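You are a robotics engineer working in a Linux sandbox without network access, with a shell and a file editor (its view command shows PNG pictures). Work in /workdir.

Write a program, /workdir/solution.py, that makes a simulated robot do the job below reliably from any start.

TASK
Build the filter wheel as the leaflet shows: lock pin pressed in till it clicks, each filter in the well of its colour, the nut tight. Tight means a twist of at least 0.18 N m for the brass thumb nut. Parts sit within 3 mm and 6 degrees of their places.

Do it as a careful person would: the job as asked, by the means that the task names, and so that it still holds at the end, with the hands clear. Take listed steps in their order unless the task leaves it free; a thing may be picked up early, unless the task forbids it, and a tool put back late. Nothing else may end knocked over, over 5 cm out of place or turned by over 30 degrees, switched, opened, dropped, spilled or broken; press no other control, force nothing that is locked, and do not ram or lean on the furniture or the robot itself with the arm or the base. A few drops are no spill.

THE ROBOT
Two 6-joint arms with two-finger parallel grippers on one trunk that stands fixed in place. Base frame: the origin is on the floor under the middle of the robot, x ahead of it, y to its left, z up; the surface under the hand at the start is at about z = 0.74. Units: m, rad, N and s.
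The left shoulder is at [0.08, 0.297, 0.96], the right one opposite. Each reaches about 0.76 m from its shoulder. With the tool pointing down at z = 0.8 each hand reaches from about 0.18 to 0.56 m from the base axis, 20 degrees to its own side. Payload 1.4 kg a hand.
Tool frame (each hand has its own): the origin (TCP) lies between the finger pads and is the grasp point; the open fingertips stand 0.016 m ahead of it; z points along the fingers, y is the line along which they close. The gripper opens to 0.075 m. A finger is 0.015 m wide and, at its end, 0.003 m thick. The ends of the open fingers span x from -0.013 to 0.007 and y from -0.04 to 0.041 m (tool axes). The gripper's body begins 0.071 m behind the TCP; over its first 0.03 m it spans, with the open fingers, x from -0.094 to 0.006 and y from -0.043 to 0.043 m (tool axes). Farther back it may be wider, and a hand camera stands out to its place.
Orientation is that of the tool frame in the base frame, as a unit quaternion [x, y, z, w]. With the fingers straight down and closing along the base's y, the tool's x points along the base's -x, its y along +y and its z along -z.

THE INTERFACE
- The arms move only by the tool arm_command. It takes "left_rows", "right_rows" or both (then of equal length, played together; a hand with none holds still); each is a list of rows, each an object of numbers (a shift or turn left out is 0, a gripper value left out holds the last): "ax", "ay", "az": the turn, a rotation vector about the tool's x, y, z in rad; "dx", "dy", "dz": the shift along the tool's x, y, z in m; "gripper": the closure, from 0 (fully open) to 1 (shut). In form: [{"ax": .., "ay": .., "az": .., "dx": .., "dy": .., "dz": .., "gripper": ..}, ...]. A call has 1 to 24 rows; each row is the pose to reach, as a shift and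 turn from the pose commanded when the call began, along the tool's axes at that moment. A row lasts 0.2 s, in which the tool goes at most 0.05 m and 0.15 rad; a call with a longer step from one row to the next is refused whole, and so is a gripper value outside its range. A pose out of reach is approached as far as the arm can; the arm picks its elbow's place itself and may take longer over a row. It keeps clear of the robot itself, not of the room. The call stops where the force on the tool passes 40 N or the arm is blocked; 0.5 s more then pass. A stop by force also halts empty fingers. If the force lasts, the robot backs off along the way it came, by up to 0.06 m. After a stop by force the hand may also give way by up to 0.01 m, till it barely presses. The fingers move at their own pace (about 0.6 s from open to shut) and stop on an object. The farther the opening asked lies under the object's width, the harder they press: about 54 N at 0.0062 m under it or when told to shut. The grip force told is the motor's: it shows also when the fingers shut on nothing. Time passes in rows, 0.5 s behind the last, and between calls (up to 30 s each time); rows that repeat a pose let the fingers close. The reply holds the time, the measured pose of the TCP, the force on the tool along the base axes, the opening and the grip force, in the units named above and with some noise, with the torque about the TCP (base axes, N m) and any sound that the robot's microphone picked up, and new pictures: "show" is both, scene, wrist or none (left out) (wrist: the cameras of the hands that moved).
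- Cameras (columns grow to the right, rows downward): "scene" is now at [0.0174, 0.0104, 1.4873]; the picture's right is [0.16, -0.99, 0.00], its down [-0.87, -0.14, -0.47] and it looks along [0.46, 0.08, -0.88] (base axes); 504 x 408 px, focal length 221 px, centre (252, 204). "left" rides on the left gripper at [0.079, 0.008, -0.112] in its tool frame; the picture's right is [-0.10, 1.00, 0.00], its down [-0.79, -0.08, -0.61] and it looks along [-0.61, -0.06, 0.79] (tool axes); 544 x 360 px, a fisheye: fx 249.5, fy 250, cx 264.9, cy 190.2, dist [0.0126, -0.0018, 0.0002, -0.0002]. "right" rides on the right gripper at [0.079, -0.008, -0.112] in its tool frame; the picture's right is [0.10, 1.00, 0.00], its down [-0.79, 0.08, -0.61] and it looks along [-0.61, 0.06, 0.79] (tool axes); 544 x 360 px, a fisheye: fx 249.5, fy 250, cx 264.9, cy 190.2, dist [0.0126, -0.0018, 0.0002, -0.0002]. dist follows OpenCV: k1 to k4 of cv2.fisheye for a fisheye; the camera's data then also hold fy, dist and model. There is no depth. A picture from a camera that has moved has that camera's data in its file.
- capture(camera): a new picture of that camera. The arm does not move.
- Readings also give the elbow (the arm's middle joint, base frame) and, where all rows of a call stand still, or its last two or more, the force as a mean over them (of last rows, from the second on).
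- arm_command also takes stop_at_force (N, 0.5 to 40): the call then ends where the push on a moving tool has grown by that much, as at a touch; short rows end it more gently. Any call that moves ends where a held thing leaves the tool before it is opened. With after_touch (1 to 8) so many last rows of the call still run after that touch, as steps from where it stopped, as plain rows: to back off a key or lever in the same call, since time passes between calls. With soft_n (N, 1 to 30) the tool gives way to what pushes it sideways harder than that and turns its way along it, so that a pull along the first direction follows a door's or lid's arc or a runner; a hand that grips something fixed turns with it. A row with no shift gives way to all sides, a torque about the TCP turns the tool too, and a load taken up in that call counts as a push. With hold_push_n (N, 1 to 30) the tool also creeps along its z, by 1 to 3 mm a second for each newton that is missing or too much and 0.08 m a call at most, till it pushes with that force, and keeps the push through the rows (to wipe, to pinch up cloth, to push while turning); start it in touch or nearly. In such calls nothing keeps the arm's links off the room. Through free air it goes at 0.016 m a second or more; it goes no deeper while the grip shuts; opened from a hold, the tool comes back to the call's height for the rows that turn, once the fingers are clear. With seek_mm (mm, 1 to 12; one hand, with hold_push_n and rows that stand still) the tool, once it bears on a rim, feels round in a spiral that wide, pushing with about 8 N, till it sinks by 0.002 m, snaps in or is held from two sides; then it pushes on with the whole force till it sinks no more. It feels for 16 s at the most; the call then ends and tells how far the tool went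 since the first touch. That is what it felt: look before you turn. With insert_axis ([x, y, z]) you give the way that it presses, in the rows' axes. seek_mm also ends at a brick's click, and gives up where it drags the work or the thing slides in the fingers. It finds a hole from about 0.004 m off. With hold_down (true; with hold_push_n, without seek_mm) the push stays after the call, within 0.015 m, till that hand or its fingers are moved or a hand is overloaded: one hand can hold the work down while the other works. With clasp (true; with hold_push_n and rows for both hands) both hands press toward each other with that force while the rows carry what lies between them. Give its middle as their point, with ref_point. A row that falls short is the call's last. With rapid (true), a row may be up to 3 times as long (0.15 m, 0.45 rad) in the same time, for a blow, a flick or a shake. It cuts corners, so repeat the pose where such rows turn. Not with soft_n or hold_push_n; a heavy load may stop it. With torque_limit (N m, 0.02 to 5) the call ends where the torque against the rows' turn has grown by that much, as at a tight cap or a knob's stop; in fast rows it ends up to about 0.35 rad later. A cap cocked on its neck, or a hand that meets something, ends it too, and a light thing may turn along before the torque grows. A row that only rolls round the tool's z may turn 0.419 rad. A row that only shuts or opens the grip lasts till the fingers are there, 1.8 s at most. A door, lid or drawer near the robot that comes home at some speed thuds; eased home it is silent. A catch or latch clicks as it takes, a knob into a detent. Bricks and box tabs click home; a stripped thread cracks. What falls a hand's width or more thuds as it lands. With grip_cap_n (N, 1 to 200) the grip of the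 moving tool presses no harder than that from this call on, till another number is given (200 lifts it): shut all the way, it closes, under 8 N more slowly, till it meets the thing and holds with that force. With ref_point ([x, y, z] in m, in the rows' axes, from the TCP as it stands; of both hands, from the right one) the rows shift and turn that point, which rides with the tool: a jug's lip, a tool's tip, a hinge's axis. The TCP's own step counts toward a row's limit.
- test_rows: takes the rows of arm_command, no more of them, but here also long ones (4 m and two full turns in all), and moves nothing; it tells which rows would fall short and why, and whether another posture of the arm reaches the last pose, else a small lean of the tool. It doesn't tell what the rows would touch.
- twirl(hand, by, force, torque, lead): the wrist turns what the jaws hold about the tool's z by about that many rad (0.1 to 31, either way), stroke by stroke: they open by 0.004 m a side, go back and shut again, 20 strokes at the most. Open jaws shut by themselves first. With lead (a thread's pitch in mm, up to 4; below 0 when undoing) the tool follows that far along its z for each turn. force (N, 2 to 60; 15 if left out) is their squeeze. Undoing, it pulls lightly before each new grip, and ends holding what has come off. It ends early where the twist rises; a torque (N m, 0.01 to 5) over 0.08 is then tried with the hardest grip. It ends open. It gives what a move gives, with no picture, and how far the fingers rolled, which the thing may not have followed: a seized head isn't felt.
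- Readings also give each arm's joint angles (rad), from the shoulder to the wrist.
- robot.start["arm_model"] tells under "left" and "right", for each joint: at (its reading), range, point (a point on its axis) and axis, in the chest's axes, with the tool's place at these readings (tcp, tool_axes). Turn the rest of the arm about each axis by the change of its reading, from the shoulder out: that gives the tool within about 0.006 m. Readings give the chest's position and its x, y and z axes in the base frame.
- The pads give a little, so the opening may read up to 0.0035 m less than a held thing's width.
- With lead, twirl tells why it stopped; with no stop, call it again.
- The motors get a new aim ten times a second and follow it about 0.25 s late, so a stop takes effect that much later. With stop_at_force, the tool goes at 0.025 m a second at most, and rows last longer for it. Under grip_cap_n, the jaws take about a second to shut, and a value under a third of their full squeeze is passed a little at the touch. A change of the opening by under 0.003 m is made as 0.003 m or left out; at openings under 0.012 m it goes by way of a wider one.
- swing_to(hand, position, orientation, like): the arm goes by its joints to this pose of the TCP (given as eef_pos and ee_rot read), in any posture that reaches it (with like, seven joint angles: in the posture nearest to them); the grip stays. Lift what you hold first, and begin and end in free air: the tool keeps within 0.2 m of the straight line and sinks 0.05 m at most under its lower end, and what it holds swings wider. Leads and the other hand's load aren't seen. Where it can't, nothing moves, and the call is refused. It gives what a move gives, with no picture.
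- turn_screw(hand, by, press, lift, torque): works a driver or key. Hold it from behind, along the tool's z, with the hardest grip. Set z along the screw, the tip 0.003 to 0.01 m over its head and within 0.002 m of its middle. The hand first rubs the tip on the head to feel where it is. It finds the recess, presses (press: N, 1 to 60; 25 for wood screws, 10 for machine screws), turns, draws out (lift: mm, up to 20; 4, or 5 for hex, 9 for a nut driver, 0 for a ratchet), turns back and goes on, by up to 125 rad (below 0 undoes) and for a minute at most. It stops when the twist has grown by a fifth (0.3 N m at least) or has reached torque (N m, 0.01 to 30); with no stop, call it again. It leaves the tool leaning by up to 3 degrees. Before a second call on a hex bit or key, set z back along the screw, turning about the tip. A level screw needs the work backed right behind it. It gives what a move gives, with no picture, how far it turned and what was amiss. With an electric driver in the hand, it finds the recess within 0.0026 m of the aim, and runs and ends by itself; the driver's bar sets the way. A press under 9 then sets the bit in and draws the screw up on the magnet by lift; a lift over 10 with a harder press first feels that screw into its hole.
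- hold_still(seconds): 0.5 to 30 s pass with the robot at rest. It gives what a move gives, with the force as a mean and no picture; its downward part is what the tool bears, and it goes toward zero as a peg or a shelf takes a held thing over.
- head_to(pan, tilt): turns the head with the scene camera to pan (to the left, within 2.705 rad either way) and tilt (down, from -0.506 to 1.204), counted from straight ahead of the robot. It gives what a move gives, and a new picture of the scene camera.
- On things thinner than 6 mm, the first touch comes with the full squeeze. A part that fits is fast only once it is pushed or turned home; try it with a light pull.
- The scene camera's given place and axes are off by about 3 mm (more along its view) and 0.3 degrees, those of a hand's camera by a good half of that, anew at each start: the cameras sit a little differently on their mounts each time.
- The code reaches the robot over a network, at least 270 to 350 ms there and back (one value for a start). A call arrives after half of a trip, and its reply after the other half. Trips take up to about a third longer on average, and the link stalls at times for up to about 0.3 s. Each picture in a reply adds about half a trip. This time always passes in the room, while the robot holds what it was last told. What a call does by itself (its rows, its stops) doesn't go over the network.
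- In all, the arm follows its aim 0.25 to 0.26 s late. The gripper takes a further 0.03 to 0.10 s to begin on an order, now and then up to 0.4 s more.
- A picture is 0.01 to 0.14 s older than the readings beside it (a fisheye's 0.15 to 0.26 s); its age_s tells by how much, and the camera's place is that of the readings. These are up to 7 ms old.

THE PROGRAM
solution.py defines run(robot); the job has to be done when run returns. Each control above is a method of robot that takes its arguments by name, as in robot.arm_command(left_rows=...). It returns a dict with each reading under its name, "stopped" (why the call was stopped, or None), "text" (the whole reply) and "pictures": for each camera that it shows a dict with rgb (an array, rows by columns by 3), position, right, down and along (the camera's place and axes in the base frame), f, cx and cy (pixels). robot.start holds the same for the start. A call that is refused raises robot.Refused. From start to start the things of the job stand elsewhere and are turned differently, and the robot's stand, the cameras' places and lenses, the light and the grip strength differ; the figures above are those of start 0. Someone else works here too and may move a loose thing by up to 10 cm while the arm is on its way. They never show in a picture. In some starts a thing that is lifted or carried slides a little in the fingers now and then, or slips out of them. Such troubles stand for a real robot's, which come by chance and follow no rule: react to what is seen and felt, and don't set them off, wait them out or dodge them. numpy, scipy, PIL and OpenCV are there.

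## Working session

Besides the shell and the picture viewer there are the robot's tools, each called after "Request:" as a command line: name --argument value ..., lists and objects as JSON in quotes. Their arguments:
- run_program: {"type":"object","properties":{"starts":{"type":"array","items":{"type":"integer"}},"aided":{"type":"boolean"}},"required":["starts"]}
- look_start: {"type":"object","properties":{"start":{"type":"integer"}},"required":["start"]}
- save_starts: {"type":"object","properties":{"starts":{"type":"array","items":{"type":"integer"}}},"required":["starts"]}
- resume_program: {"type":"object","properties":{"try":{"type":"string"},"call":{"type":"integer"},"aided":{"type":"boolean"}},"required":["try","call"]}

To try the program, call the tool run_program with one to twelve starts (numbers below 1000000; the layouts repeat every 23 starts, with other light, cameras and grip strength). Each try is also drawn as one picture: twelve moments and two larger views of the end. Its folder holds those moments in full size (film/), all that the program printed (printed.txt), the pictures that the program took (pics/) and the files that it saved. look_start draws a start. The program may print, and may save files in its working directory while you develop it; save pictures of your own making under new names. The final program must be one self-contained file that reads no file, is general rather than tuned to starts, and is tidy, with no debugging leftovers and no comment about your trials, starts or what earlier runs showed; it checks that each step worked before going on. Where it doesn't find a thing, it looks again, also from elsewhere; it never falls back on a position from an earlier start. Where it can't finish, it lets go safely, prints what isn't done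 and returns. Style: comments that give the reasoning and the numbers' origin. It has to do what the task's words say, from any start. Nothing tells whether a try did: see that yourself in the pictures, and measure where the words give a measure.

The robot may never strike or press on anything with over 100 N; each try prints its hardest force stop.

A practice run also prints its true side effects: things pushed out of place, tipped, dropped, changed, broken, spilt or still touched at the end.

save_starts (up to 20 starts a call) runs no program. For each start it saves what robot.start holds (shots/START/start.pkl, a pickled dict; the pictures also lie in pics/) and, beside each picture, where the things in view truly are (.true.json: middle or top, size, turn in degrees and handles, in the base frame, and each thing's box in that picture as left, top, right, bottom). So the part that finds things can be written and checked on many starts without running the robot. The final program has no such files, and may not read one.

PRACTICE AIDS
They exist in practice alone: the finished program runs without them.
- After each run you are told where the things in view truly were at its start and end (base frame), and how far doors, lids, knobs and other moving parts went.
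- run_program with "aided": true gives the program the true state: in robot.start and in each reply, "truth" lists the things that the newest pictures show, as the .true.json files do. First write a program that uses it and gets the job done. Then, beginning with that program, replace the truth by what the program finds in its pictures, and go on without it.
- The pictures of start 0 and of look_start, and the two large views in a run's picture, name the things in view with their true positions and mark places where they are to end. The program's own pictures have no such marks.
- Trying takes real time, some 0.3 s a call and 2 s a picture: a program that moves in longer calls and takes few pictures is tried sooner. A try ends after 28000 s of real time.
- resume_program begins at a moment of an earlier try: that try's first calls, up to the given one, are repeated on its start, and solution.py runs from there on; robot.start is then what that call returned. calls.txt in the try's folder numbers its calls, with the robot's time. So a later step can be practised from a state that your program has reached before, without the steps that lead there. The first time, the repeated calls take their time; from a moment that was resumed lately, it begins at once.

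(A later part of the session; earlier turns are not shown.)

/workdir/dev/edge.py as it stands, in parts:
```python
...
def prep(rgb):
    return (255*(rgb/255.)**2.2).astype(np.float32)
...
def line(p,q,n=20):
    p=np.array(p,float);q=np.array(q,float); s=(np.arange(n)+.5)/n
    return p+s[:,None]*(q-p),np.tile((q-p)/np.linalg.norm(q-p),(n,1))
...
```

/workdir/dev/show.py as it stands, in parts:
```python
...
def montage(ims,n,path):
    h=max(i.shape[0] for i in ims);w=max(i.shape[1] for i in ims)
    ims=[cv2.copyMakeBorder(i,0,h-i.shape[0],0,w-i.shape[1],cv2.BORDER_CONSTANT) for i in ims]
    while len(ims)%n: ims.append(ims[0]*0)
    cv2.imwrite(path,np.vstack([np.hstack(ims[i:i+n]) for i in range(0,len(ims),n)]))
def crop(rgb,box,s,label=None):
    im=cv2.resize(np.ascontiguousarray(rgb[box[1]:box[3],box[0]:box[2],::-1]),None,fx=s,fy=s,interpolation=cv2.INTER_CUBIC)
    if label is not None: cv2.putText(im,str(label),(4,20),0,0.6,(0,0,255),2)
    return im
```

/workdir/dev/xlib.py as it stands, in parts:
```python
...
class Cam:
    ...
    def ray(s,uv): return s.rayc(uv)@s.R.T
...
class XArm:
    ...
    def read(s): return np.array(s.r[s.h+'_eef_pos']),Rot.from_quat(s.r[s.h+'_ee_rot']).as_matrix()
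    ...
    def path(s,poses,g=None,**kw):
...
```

```bash
cd /workdir && ls && ls dev tmp runs && cat dev/xlib.py
```

```text
dev
pics
runs
shots
solution.py
start0
tmp
tools_view.py
dev:
__pycache__
edge.py
show.py
xlib.py

runs:
003_start0
004_start0
005_start0
006_start0
007_start0
008_start1
008_start2
008_start3
008_start4
008_start5
008_start6
008_start7
008_start8

tmp:
a.png
b.png
ba.pkl
ba.py
bl.py
em.py
m0.png
m1.png
mask.png
ov.py
import numpy as np, pickle, json, cv2
from scipy.spatial.transform import Rotation as Rot
DOWN=np.array([[-1.,0,0],[0,1,0],[0,0,-1]])
def rv(v): return Rot.from_rotvec(v).as_matrix()
def Rz(a): return rv([0,0,a])
def Ry(a): return rv([0,a,0])
def Rx(a): return rv([a,0,0])
def logR(R): return Rot.from_matrix(R).as_rotvec()
def tool(yaw,tilt):
    return Rz(yaw)@Ry(-tilt)@DOWN
J=[0,1,3,4,5,6]
class Kin:
    def __init__(s,m,chest=(0,0,0.96)):
        s.at=np.array(m['at'])[J]; s.rng=np.array(m['range'])[J]
        s.pt=np.array(m['point'])[J]+chest; ax=np.array(m['axis'])[J]; s.ax=ax/np.linalg.norm(ax,axis=1)[:,None]
        s.p0=np.array(m['tcp'])+chest; s.R0=Rot.from_matrix(np.array(m['tool_axes']).T).as_matrix()
    def fk(s,q,jac=False):
        R=np.eye(3);t=np.zeros(3);A=[];P=[]
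        for i in range(6):
            A.append(R@s.ax[i]);P.append(R@s.pt[i]+t)
            Ri=cv2.Rodrigues(s.ax[i]*(q[i]-s.at[i]))[0]
            t=t+R@(s.pt[i]-Ri@s.pt[i]);R=R@Ri
        p=R@s.p0+t;R=R@s.R0
        if not jac: return p,R
        A=np.array(A);P=np.array(P)
        return p,R,np.vstack([np.cross(A,p-P).T,A.T]),P
    def ik(s,p,R,q0=None,it=60):
        q=np.array(s.at if q0 is None else q0,float)
        for k in range(it):
            pp,RR,Jm,_=s.fk(q,True)
            e=np.r_[p-pp,cv2.Rodrigues(R@RR.T)[0].ravel()]
            if np.abs(e).max()<1e-4: return q,True
            W=np.array([1,1,1,.3,.3,.3])[:,None]
            Jw=Jm*W
            dq=np.linalg.solve(Jw.T@Jw+1e-4*np.eye(6),Jw.T@(e*W[:,0]))
            dq*=min(1,0.4/np.abs(dq).max())
            q=np.clip(q+dq,s.rng[:,0],s.rng[:,1])
        return q,False
class Cam:
    def __init__(s,d):
        s.p=np.array(d['position'],float); s.R=Rot.from_matrix(np.array([d['right'],d['down'],d['along']],float).T).as_matrix()
        s.f=np.array([d['f'],d.get('fy',d['f'])]); s.c=np.array([d['cx'],d['cy']]); s.k=np.array(d['dist']) if 'dist' in d else None
    def projc(s,X):
        if s.k is None: return X[...,:2]/X[...,2:]*s.f+s.c
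        r=np.hypot(X[...,0],X[...,1])+1e-12; th=np.arctan2(r,X[...,2]); t2=th*th
        td=th*(1+t2*(s.k[0]+t2*(s.k[1]+t2*(s.k[2]+t2*s.k[3]))))
        return X[...,:2]*(td/r)[...,None]*s.f+s.c
    def proj(s,X): return s.projc((np.asarray(X)-s.p)@s.R)
    def rayc(s,uv):
        m=(np.asarray(uv,float)-s.c)/s.f
        if s.k is None:
            d=np.concatenate([m,np.ones(m.shape[:-1]+(1,))],-1); return d/np.linalg.norm(d,axis=-1,keepdims=True)
        td=np.hypot(m[...,0],m[...,1])+1e-12; th=td.copy()
        for _ in range(5):
            t2=th*th; th=td/(1+t2*(s.k[0]+t2*(s.k[1]+t2*(s.k[2]+t2*s.k[3]))))
        return np.concatenate([m*(np.sin(th)/td)[...,None],np.cos(th)[...,None]],-1)
    def ray(s,uv): return s.rayc(uv)@s.R.T
    def hit(s,uv,z):
        d=s.ray(uv); return s.p+d*((z-s.p[2])/d[...,2:])
def swing(robot,h,p,R):
    try:
        return robot.swing_to(hand=h,position=list(map(float,p)),orientation=list(map(float,Rot.from_matrix(R).as_quat())))
    except robot.Refused as e: print('refused',p,e)
class XArm:
    def __init__(s,robot,h):
        s.rb=robot;s.h=h;s.r=robot.start;s.p,s.R=s.read()
    def read(s): return np.array(s.r[s.h+'_eef_pos']),Rot.from_quat(s.r[s.h+'_ee_rot']).as_matrix()
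    def q(s): return np.array(s.r[s.h+'_joint angles'])[J]
    def swing(s,p,R):
        r=swing(s.rb,s.h,p,R)
        if r: s.r=r;s.p=np.array(p,float);s.R=R
        return r
    def path(s,poses,g=None,**kw):
        rows=[]
        for p,R in poses:
            d=s.R.T@(p-s.p);a=logR(s.R.T@R)
            row=dict(zip(('dx','dy','dz','ax','ay','az'),map(float,np.r_[d,a])))
            if g is not None: row['gripper']=g
            rows.append(row)
        s.r=s.rb.arm_command(**{s.h+'_rows':rows},**kw); s.p,s.R=np.array(poses[-1][0],float),poses[-1][1]
        return s.r
    def go(s,p,R=None,step=0.02,hold=0,**kw):
        R=s.R if R is None else R; p=np.array(p,float); w=logR(R@s.R.T)
        n=max(1,int(np.ceil(max(np.linalg.norm(p-s.p)/step,np.linalg.norm(w)/0.12))))
        return s.path([(s.p+(p-s.p)*k/n,rv(w*k/n)@s.R) for k in range(1,n+1)]+[(p,R)]*hold,**kw)
    def err(s):
        p,R=s.read(); return np.r_[(p-s.p)*1e3,np.degrees(logR(R@s.R.T))]
```

```bash
cd /workdir && cat dev/edge.py dev/show.py && cat solution.py && cat tmp/em.py
```

```text
import numpy as np, cv2
from xlib import *
def prep(rgb):
    return (255*(rgb/255.)**2.2).astype(np.float32)
def sample(img,uv):
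    sh=uv.shape[:-1]; m=uv.reshape(-1,2).astype(np.float32); n=len(m); w=1024; pad=(-n)%w
    m=np.vstack([m,np.zeros((pad,2),np.float32)]).reshape(-1,w,2)
    o=cv2.remap(img,m,None,cv2.INTER_CUBIC,borderMode=cv2.BORDER_REPLICATE)
    return o.reshape(-1,*img.shape[2:])[:n].reshape(*sh,*img.shape[2:])
def find_edges(img,uv,n,rng,sig=None):
    s=np.arange(-rng-1,rng+1.01,0.25); t=np.c_[-n[:,1],n[:,0]]
    P=sum(sample(img,uv[:,None]+k*t[:,None]+s[None,:,None]*n[:,None]) for k in (-1,0,1))/3
    g=np.linalg.norm(P[:,4:]-P[:,:-4],axis=-1); s=s[2:-2]
    pk=np.zeros(g.shape,bool); pk[:,1:-1]=(g[:,1:-1]>=g[:,:-2])&(g[:,1:-1]>g[:,2:])
    sc=np.where(pk,g*np.exp(-0.5*(s/(sig or rng*0.7))**2),0); k=np.clip(sc.argmax(1),1,len(s)-2); i=np.arange(len(k))
    a,b,c=g[i,k-1],g[i,k],g[i,k+1]
    return s[k]+0.25*np.clip(0.5*(a-c)/(a-2*b+c-1e-9),-1,1), np.where(sc.max(1)>0,b,0)
def circle(c,r,n=36,a0=0,a1=2*np.pi):
    a=a0+(np.arange(n)+.5)/n*(a1-a0)
    return np.c_[c[0]+r*np.cos(a),c[1]+r*np.sin(a),np.full(n,c[2])],np.c_[-np.sin(a),np.cos(a),0*a]
def line(p,q,n=20):
    p=np.array(p,float);q=np.array(q,float); s=(np.arange(n)+.5)/n
    return p+s[:,None]*(q-p),np.tile((q-p)/np.linalg.norm(q-p),(n,1))
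def sides(c,r,z0,z1,eye,n=8):
    d=np.array(eye[:2])-c[:2]; a=np.arctan2(d[1],d[0]); b=np.arccos(min(1,r/np.linalg.norm(d)))
    return cat([line((c[0]+r*np.cos(x),c[1]+r*np.sin(x),z0),(c[0]+r*np.cos(x),c[1]+r*np.sin(x),z1),n) for x in (a-b,a+b)])
def near(c,r,eye,n=14,half=1.3,far=False):
    a=np.arctan2(eye[1]-c[1],eye[0]-c[0])+(np.pi if far else 0)
    return circle(c,r,n,a-half,a+half)
def cat(L): return np.vstack([l[0] for l in L]),np.vstack([l[1] for l in L])
def hand_mask(rgbs):
    m=np.max([r.max(2) for r in rgbs],0)
    m=cv2.dilate((cv2.medianBlur(m,3)<110).astype(np.uint8),np.ones((7,7)))
    m[:3]=1;m[-3:]=1;m[:,:3]=1;m[:,-3:]=1
    return m
import pickle,cv2,numpy as np,sys
def montage(ims,n,path):
    h=max(i.shape[0] for i in ims);w=max(i.shape[1] for i in ims)
    ims=[cv2.copyMakeBorder(i,0,h-i.shape[0],0,w-i.shape[1],cv2.BORDER_CONSTANT) for i in ims]
    while len(ims)%n: ims.append(ims[0]*0)
    cv2.imwrite(path,np.vstack([np.hstack(ims[i:i+n]) for i in range(0,len(ims),n)]))
def crop(rgb,box,s,label=None):
    im=cv2.resize(np.ascontiguousarray(rgb[box[1]:box[3],box[0]:box[2],::-1]),None,fx=s,fy=s,interpolation=cv2.INTER_CUBIC)
    if label is not None: cv2.putText(im,str(label),(4,20),0,0.6,(0,0,255),2)
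    return im
import sys; sys.path.insert(0,'/workdir/dev')
from xlib import *
def run(robot):
    log=[]; arms={h:XArm(robot,h) for h in('left','right')}; K={h:Kin(robot.start['arm_model'][h]) for h in arms}
    S={'left':np.array([.06,.3,0]),'right':np.array([.06,-.3,0])}
    def pol(h,az,r,z): a=np.radians(az); return S[h]+[r*np.cos(a),r*np.sin(a),z]
    def park(h): s=1 if h=='left' else -1; arms[h].swing(pol(h,50*s,.27,1.0),tool(np.radians(50*s),0))
    def snap(h,tag,g=None):
        A=arms[h]; r=A.path([(A.p,A.R)]*(2 if g is None else 5),g=g,show='wrist')
        log.append(dict(tag=tag,hand=h,cmd=(A.p,A.R),read={k:v for k,v in r.items() if k not in('pictures','text')},pic=r['pictures'][h]))
    for h in arms: park(h)
    heads=[]
    for pan,tilt in ((0.15,1.0),(0.15,0.6)):
        r=robot.head_to(pan=pan,tilt=tilt); heads.append(dict(pic=r['pictures']['scene'],truth=r['truth']))
    T={t['name']:np.array(t['centre']) for t in heads[0]['truth']}
    for h,poses in (('left',[(25,.33,.93,25,0,0),(0,.30,.95,-40,0,.3),(-15,.45,.92,-15,20,.6),(-25,.30,.93,20,0,.9),(-40,.42,.92,-40,10,.45),(-30,.55,.92,-30,40,0)]),
                    ('right',[(0,.33,.93,0,0,0),(20,.30,.95,60,0,.3),(10,.45,.92,10,20,.6),(35,.32,.93,-10,0,.9),(42,.44,.92,42,10,.45),(25,.55,.92,25,40,0)])):
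        A=arms[h]
        for az,r,z,yaw,tilt,g in poses:
            if A.swing(pol(h,az,r,z),tool(np.radians(yaw),np.radians(tilt))): snap(h,'survey',g)
        for n,P in T.items():
            if 'lamp' in n or 'leaflet' in n: continue
            d={k:np.linalg.norm((P-S[k])[:2]) for k in S}
            if min(d,key=d.get)!=h: continue
            v=P-S[h]; a=np.arctan2(v[1],v[0])
            for tilt in (0,10,20,30,40):
                R=tool(a,np.radians(tilt)); p=P-R[:,2]*0.05; p[2]=0.825+(0.03 if tilt==40 else 0)
                if K[h].ik(p+[.01,0,.05],R)[1]: break
            else: continue
            A.go([*A.p[:2],max(A.p[2],.88)]); A.go([*p[:2],.88],R,step=0.04) if np.linalg.norm(p[:2]-A.p[:2])<0.0 else A.swing([*p[:2],.88],R)
            if np.linalg.norm(A.p[:2]-p[:2])>.001: continue
            A.go(p); snap(h,n)
        A.go([*A.p[:2],max(A.p[2],.88)]); park(h)
    pickle.dump(dict(log=log,heads=heads,model=robot.start['arm_model'],start=robot.start),open('log.pkl','wb'))
import sys; sys.path.insert(0,'dev')
from edge import *
from scipy.optimize import least_squares
np.set_printoptions(linewidth=200,suppress=True,precision=2)
D=pickle.load(open('runs/005_start0/log.pkl','rb'));L=D['log']
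G,X=pickle.load(open('tmp/ba.pkl','rb'))
K=Kin(D['model']['left'])
V=[i for i in X if L[i]['hand']=='left']
for i in V[:18:3]:
    q=np.array(L[i]['read']['left_joint angles'])[J]; p,R=K.fk(q)
    Rr=Rot.from_quat(L[i]['read']['left_ee_rot']).as_matrix(); pr=np.array(L[i]['read']['left_eef_pos']); c=Cam(L[i]['pic'])
    print('fk-read',(p-pr)*1e3,np.degrees(logR(R@Rr.T)),'cam in tool',(c.p-pr)@Rr*1e3, np.degrees(logR(Rr.T@c.R)))
def fit(feat,name,prior):
    def res(x):
        o=[]
        for i in V:
            q=np.array(L[i]['read']['left_joint angles'])[J]; p,R,Jm,P=K.fk(q,True)
            o.append((feat(q,p,R,Jm,P)@x-X[i])*[1e3,1e3,1e3,200,200,200])
        return np.array(o)
    n=len(prior)
    x=least_squares(lambda x:np.r_[res(x).ravel(),0.5*x/prior],np.zeros(n)).x
    r=res(x)*[1,1,1,.286,.286,.286]; print(name,'rms',np.sqrt((r**2).mean(0)),'\n  x',x*1e3); return r
def mount(R): 
    M=np.zeros((6,6));M[:3,:3]=R;M[3:,3:]=R;return M
def grav(q,p,R,Jm,P):
    m=[(P[2],1.0,1),(P[3],1.0,2),(p-R[:,2]*0.13,1.0,5)]
    t=np.zeros(6)
    for c,mm,up in m:
        for j in range(up+1): t[j]+=np.dot(Jm[3:,j],np.cross(c-P[j],[0,0,-9.8*mm]))
    return t
fit(lambda q,p,R,Jm,P:Jm,'offsets',np.full(6,.05))
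fit(lambda q,p,R,Jm,P:mount(R),'mount',np.full(6,.05))
r=fit(lambda q,p,R,Jm,P:np.hstack([Jm,mount(R)]),'offsets+mount',np.r_[np.full(6,.05),np.full(3,.002),np.full(3,.003)])
r=fit(lambda q,p,R,Jm,P:np.hstack([Jm,mount(R),Jm*grav(q,p,R,Jm,P)]),'offsets+mount+grav',np.r_[np.full(6,.05),np.full(3,.002),np.full(3,.003),np.full(6,.01)])
r=fit(lambda q,p,R,Jm,P:np.hstack([Jm,mount(R),Jm*grav(q,p,R,Jm,P)]),'offsets+bigmount+grav',np.r_[np.full(6,.05),np.full(3,.01),np.full(3,.05),np.full(6,.01)])
print(r)
```

View /workdir/start0/pics/000_scene.png

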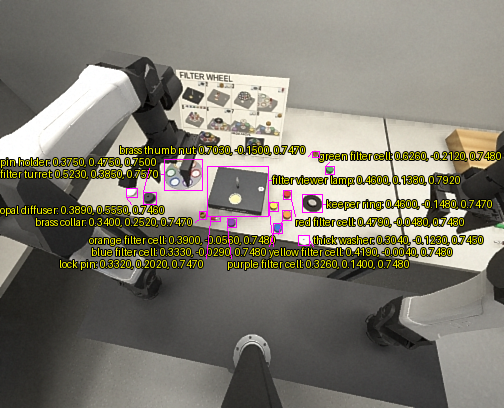

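```bash
cd /workdir && cat > tmp/m.py <<'E'
import sys; sys.path.insert(0,'dev')
from show import *
D=pickle.load(open('runs/008_start2/log.pkl','rb'))
L=D['log']
print([(i,l['tag'],l['hand']) for i,l in enumerate(L)])
montage([crop(l['pic']['rgb'],(0,0,544,360),1,f"{i} {l['tag']}") for i,l in enumerate(L[:12])],3,'tmp/a.png')
montage([crop(l['pic']['rgb'],(0,0,544,360),1,f"{i+12} {l['tag']}") for i,l in enumerate(L[12:24])],3,'tmp/b.png')
montage([crop(h['pic']['rgb'],(0,0,504,408),1.6) for h in D['heads']],2,'tmp/c.png')
E
python tmp/m.py
```

```text
[(0, 'survey', 'left'), (1, 'survey', 'left'), (2, 'survey', 'left'), (3, 'survey', 'left'), (4, 'survey', 'left'), (5, 'survey', 'left'), (6, 'opal diffuser', 'left'), (7, 'brass collar', 'left'), (8, 'filter turret', 'left'), (9, 'lock pin', 'left'), (10, 'pin holder', 'left'), (11, 'survey', 'right'), (12, 'survey', 'right'), (13, 'survey', 'right'), (14, 'survey', 'right'), (15, 'survey', 'right'), (16, 'survey', 'right'), (17, 'red filter cell', 'right'), (18, 'orange filter cell', 'right'), (19, 'yellow filter cell', 'right'), (20, 'green filter cell', 'right'), (21, 'blue filter cell', 'right'), (22, 'purple filter cell', 'right'), (23, 'keeper ring', 'right'), (24, 'thick washer', 'right'), (25, 'brass thumb nut', 'right')]
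```

View /workdir/tmp/a.png

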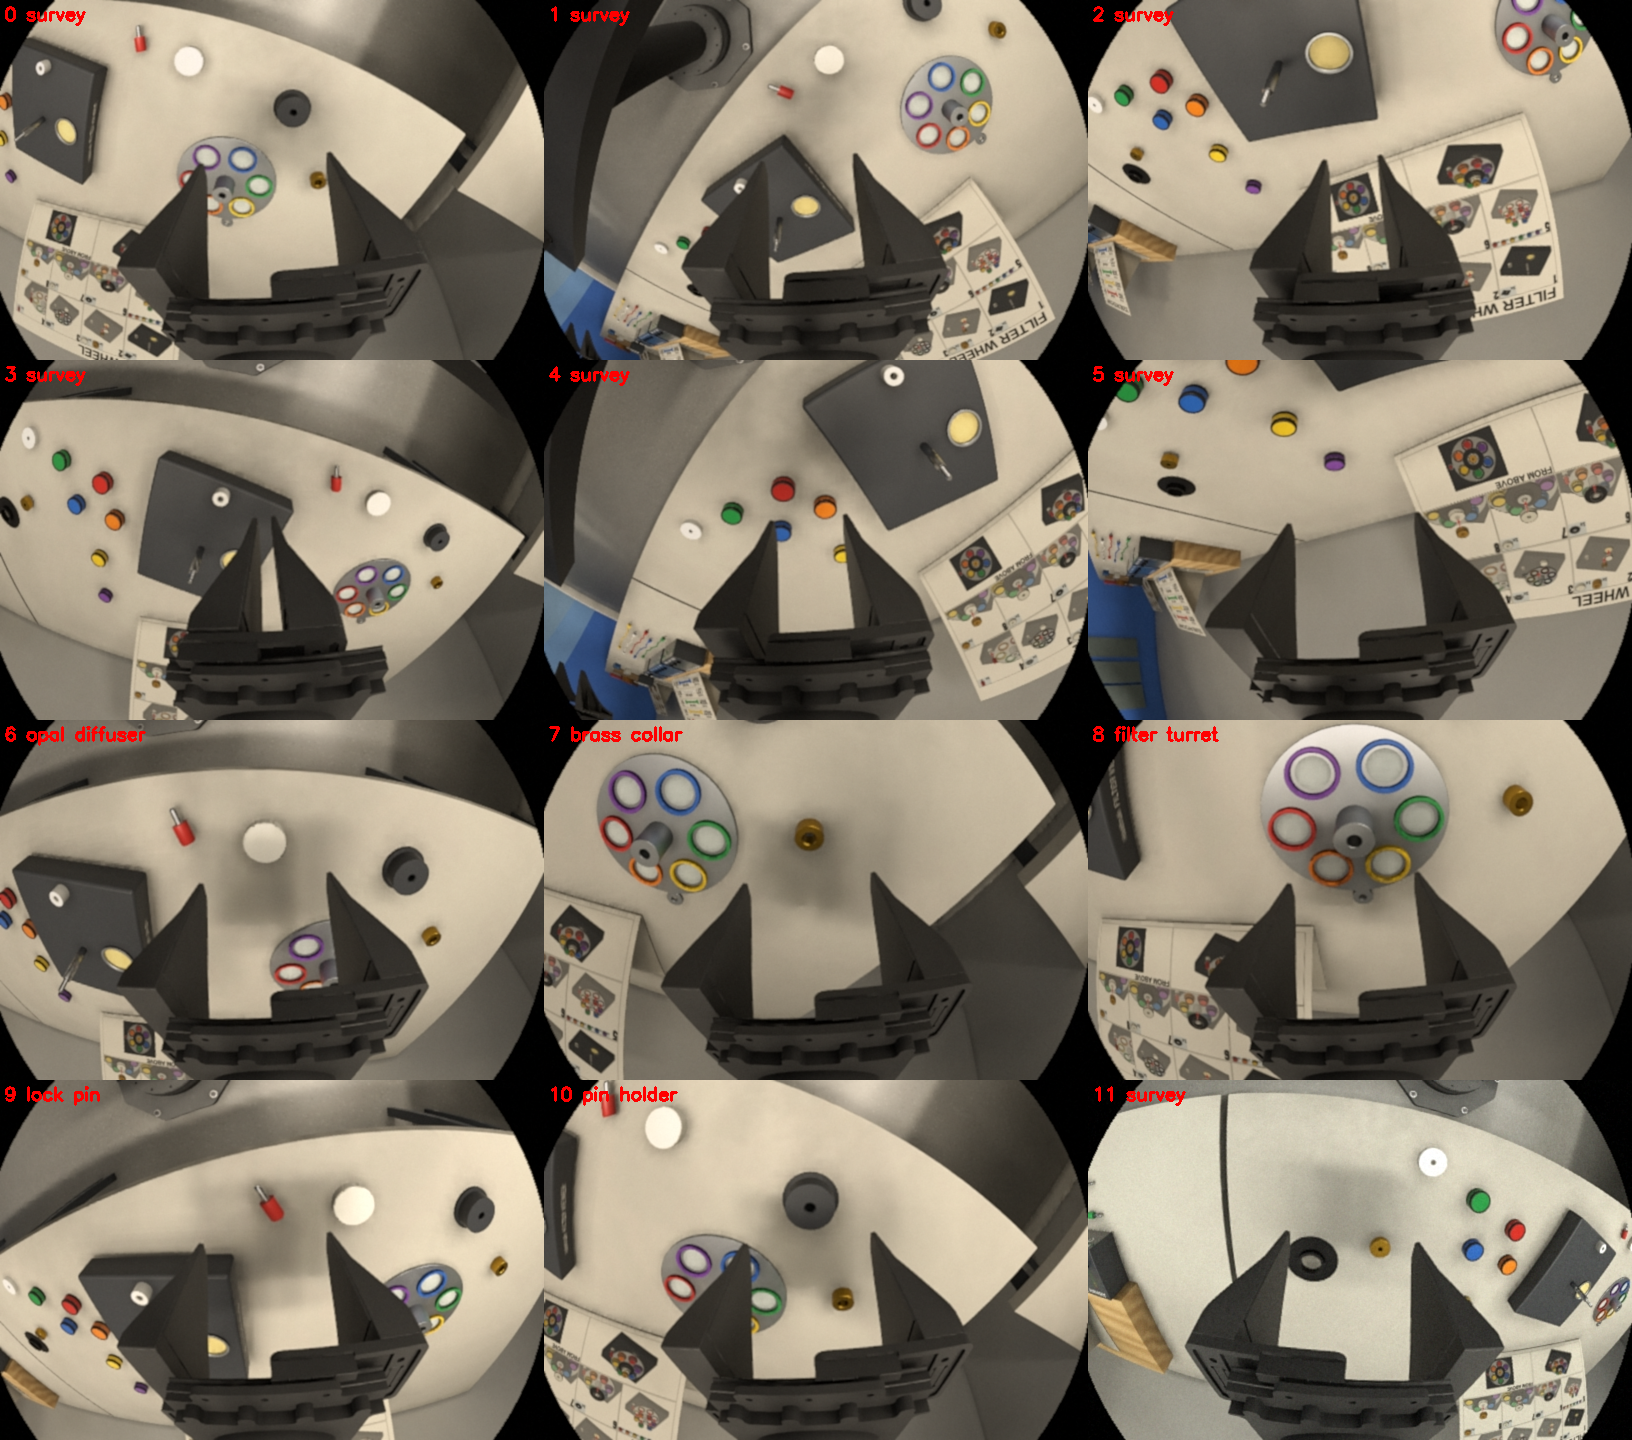

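View /workdir/tmp/c.png

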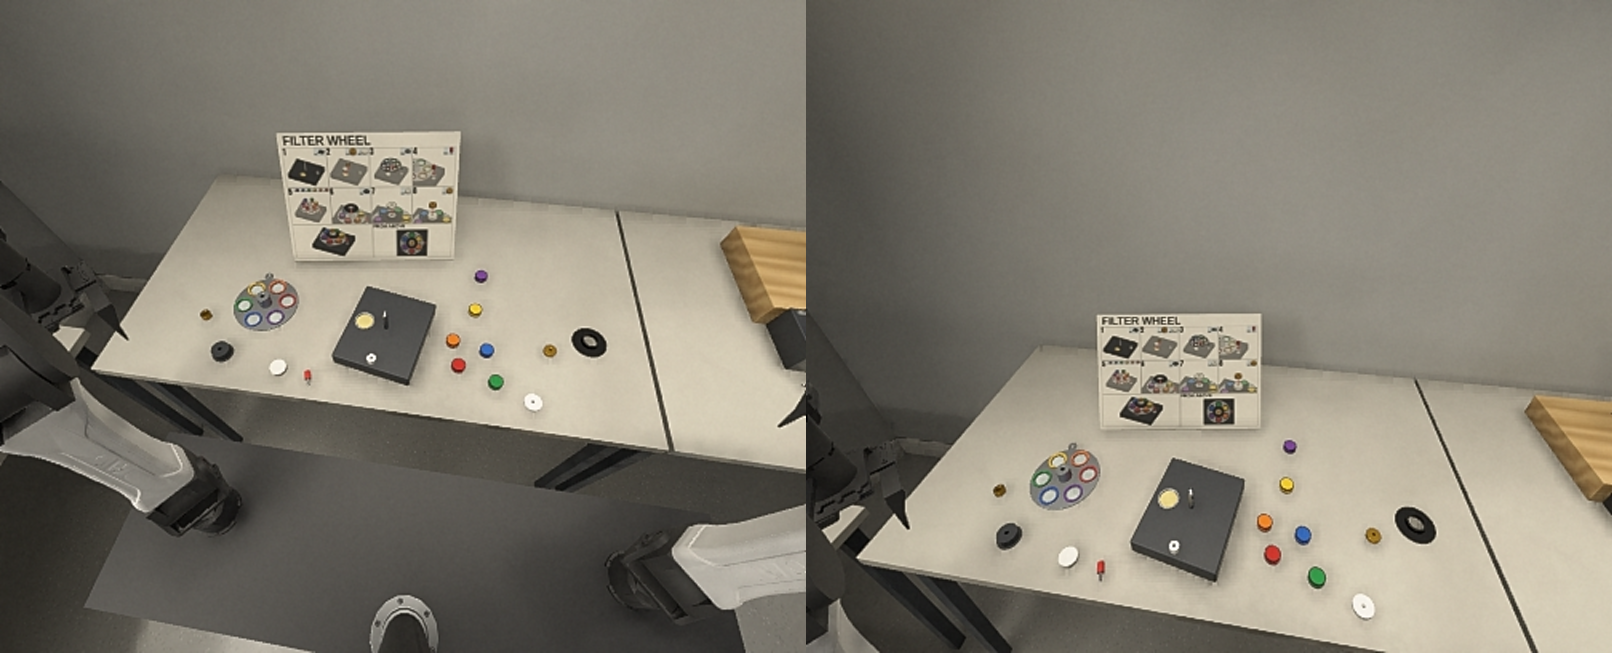

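```bash
cd /workdir && cat > tmp/m.py <<'E'
import sys; sys.path.insert(0,'dev')
from show import *
import json
D=pickle.load(open('runs/008_start2/log.pkl','rb'))
L=D['log']
def br(rgb): return (255*np.clip(rgb/255.*1.8,0,1)**0.8).astype(np.uint8)
im=crop(br(L[7]['pic']['rgb']),(100,140,450,360),4)
for x in range(100,450,20): cv2.putText(im,str(x),((x-100)*4,12),0,0.4,(0,0,255),1); cv2.line(im,((x-100)*4+2,14),((x-100)*4+2,22),(0,0,255))
for y in range(140,360,20): cv2.putText(im,str(y),(0,(y-140)*4+6),0,0.4,(0,0,255),1)
cv2.imwrite('tmp/a.png',im)
print(L[7]['read'].keys()); print(json.dumps(L[9]['read']['truth'])[:1500])
print([ (l['read'][l['hand']+'_opening']) for l in L[:6]])
import glob
for s in range(23):
    T=json.load(open(glob.glob(f'shots/{s}/pics/*scene*.true.json')[0]))
    T=T if isinstance(T,list) else T.get('things',T)
    print(s,[t['centre'][2] for t in T if 'lamp' in t['name'] or 'collar' in t['name']],end='; ')
E
python tmp/m.py; ls runs/007_start0 runs/007_start0/pics | head -50
```

```text
dict_keys(['stopped', 't', 'left_eef_pos', 'left_ee_rot', 'left_ft_force', 'left_mean force', 'left_ft_torque', 'left_opening', 'left_finger_force', 'left_joint angles', 'left_elbow', 'right_eef_pos', 'right_ee_rot', 'right_ft_force', 'right_mean force', 'right_ft_torque', 'right_opening', 'right_finger_force', 'right_joint angles', 'right_elbow', "left joints allow a turn about the tool's z of", 'chest position', 'chest axes', 'head pan, tilt', 'truth'])
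[{"name": "filter viewer lamp", "centre": [0.469, 0.117, 0.792], "size": [0.204, 0.176, 0.104], "yaw": 169.0, "tilt": 0, "foot_top_z": [0.74, 0.844]}, {"name": "opal diffuser", "centre": [0.354, 0.337, 0.746], "size": [0.036, 0.036, 0.012], "yaw": 56.0, "tilt": 0, "foot_top_z": [0.74, 0.752]}, {"name": "brass collar", "centre": [0.464, 0.552, 0.747], "size": [0.024, 0.024, 0.014], "yaw": -87.0, "tilt": 0, "foot_top_z": [0.74, 0.754]}, {"name": "filter turret", "centre": [0.53, 0.427, 0.757], "size": [0.176, 0.154, 0.034], "yaw": 15.0, "tilt": 0, "foot_top_z": [0.74, 0.774]}, {"name": "red filter cell", "centre": [0.415, -0.052, 0.748], "size": [0.032, 0.032, 0.016], "yaw": -152.0, "tilt": 0, "foot_top_z": [0.74, 0.756]}, {"name": "orange filter cell", "centre": [0.476, -0.035, 0.748], "size": [0.032, 0.032, 0.016], "yaw": -92.0, "tilt": 0, "foot_top_z": [0.74, 0.756]}, {"name": "yellow filter cell", "centre": [0.568, -0.081, 0.748], "size": [0.032, 0.032, 0.016], "yaw": -156.0, "tilt": 0, "foot_top_z": [0.74, 0.756]}, {"name": "green filter cell", "centre": [0.387, -0.133, 0.748], "size": [0.032, 0.032, 0.016], "yaw": 177.0, "tilt": 0, "foot_top_z": [0.74, 0.756]}, {"name": "blue filter cell", "centre": [0.461, -0.112, 0.748], "size": [0.032, 0.032, 0.016], "yaw": 121.0, "tilt": 0, "foot_top_z": [0.74, 0.756]}, {"name": "purple filter cell", "centre": [0.676, -0.091, 0.748], "size": [0.032, 0.032, 0.016], "yaw": -174.0, "tilt": 0, "foot_top_z": [0.74, 0.756]}, {"name": "keepe
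[0.0752, 0.0528, 0.03, 0.008, 0.0408, 0.0752]
0 [0.792, 0.747]; 1 [0.792, 0.747]; 2 [0.792, 0.747]; 3 [0.792, 0.747]; 4 [0.792, 0.747]; 5 [0.792, 0.747]; 6 [0.792, 0.747]; 7 [0.792, 0.747]; 8 [0.792, 0.747]; 9 [0.792, 0.747]; 10 [0.792, 0.747]; 11 [0.792, 0.747]; 12 [0.792, 0.747]; 13 [0.792, 0.747]; 14 [0.792, 0.747]; 15 [0.792, 0.747]; 16 [0.792, 0.747]; 17 [0.792, 0.747]; 18 [0.792, 0.747]; 19 [0.792, 0.747]; 20 [0.792, 0.747]; 21 [0.792, 0.747]; 22 [0.792, 0.747]; runs/007_start0:
calls.txt
film
film.png
log.pkl
out.txt
pics
printed.txt
solution.py

runs/007_start0/pics:
000_left.json
000_left.png
000_right.json
000_right.png
000_scene.json
000_scene.png
004_left.json
004_left.png
008_left.json
008_left.png
015_right.json
015_right.png
021_right.json
021_right.png
027_right.json
027_right.png
033_right.json
033_right.png
039_right.json
039_right.png
045_right.json
045_right.png
051_right.json
051_right.png
057_right.json
057_right.png
```

View /workdir/tmp/a.png

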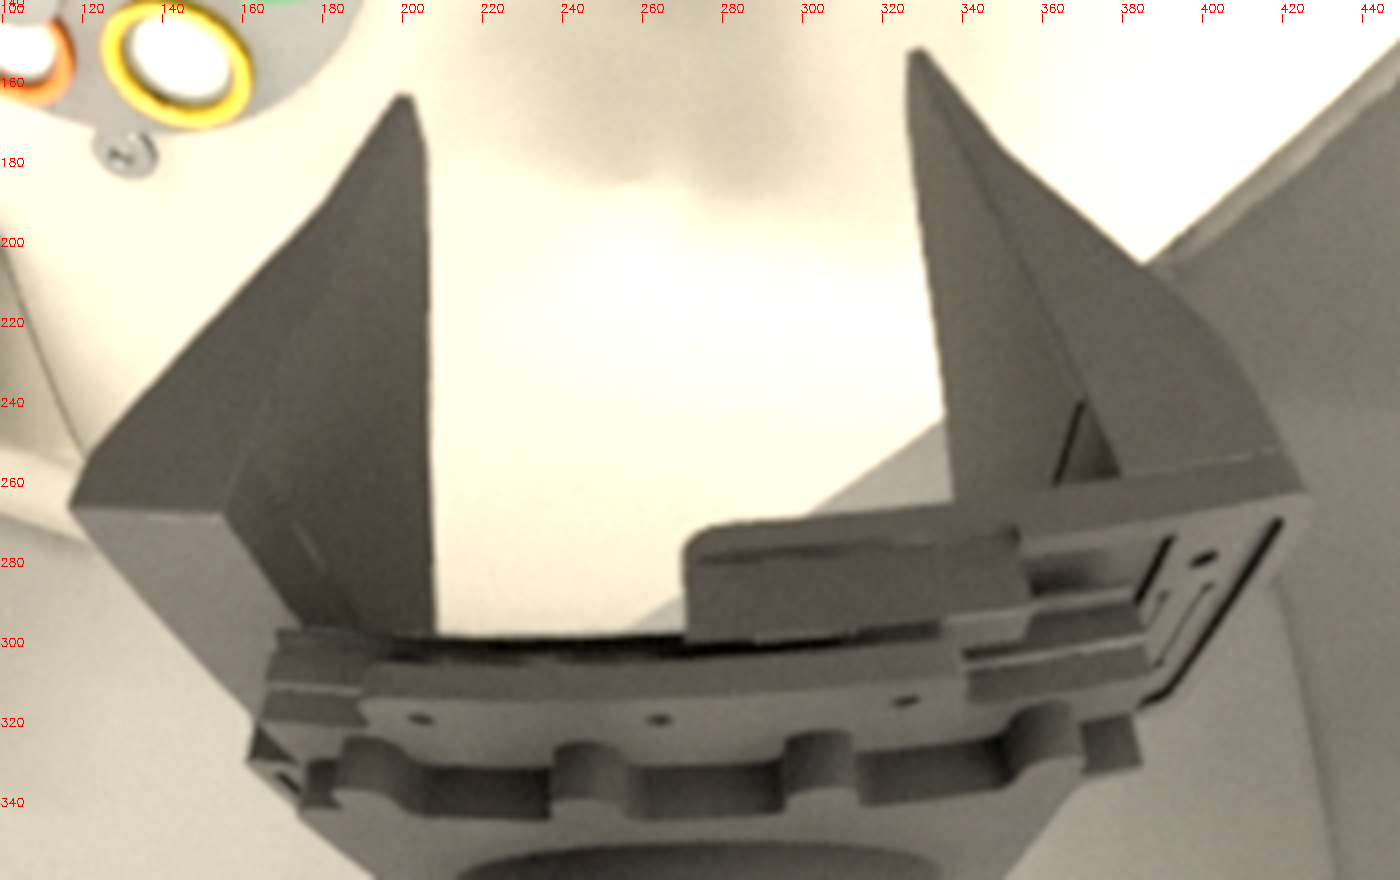

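```bash
cd /workdir && export OMP_NUM_THREADS=1 && cat > tmp/fing.py <<'E'
import sys; sys.path.insert(0,'dev')
from edge import *
from show import *
np.set_printoptions(linewidth=200,suppress=True,precision=2)
V=[]
def add(key,h,read,pic):
    c=Cam(pic); R=Rot.from_quat(read[h+'_ee_rot']).as_matrix(); p=np.array(read[h+'_eef_pos'])
    c.p=(c.p-p)@R; c.R=R.T@c.R
    V.append(dict(key=key+(h,),cam=c,o=read[h+'_opening'],img=prep(pic['rgb']),rgb=pic['rgb']))
for s in range(1,9):
    D=pickle.load(open(f'runs/008_start{s}/log.pkl','rb'))
    for l in D['log']:
        if l['tag']=='survey' or l['tag'] in('brass collar','thick washer'): add((s,),l['hand'],l['read'],l['pic'])
for s in range(23):
    r=pickle.load(open(f'shots/{s}/start.pkl','rb'))
    for h in('left','right'): add((s,),h,r,r['pictures'][h])
keys=sorted({v['key'] for v in V})
for k in keys:
    vs=[v for v in V if v['key']==k]; p=np.mean([v['cam'].p for v in vs],0); R=Rot.from_matrix([v['cam'].R for v in vs]).mean().as_matrix()
    for v in vs: v['cam'].p=p; v['cam'].R=R
v=[v for v in V if v['key']==(2,'left') and v['o']>.074][-2]; c=v['cam']
def onplane(uv,ax,val):
    d=c.ray(np.array(uv,float)); return (c.p+d*(val-c.p[ax])/d[ax])*1e3
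if __name__=='__main__':
    print(v['o'],c.p)
    for uv in[(202,163),(206,178),(207,230),(208.5,297)]: print('L in',onplane(uv,1,-v['o']/2))
    for uv in[(326.5,152),(326,166),(332,215),(337.5,264)]: print('R in',onplane(uv,1,v['o']/2))
    for uv in[(155,267),(180,212)]: print('L front',onplane(uv,1,-v['o']/2))
    for uv in[(379,257),(355,195)]: print('R front',onplane(uv,1,v['o']/2))
    for uv in[(198,163),(180,191),(150,223),(122,253),(117,266),(331,152),(350,176),(385,205),(407,226),(426,262)]: print('out',onplane(uv,0,0.006))
    pickle.dump(V,open('tmp/fv.pkl','wb'))
E
python tmp/fing.py
```

```text
0.0752 [ 0.08  0.01 -0.11]
L in [  6.79 -37.6   13.68]
L in [ -4.   -37.6   13.39]
L in [-24.54 -37.6  -11.18]
L in [-46.51 -37.6  -44.12]
R in [ 3.21 37.6  20.32]
R in [-6.79 37.6  20.05]
R in [-26.14  37.6   -4.4 ]
R in [-41.88  37.6  -29.42]
L front [ 13.76 -37.6  -65.3 ]
L front [  9.9  -37.6  -32.62]
R front [ 14.43  37.6  -66.9 ]
R front [ 14.93  37.6  -35.9 ]
out [  6.   -40.79  15.57]
out [  6.   -44.81 -11.54]
out [  6.   -54.21 -34.79]
out [  6.   -62.37 -53.13]
out [  6.   -61.95 -60.23]
out [ 6.   39.15 15.15]
out [  6.    43.58 -10.26]
out [  6.    53.83 -34.06]
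out [  6.    58.97 -48.02]
out [  6.    59.43 -66.89]
```

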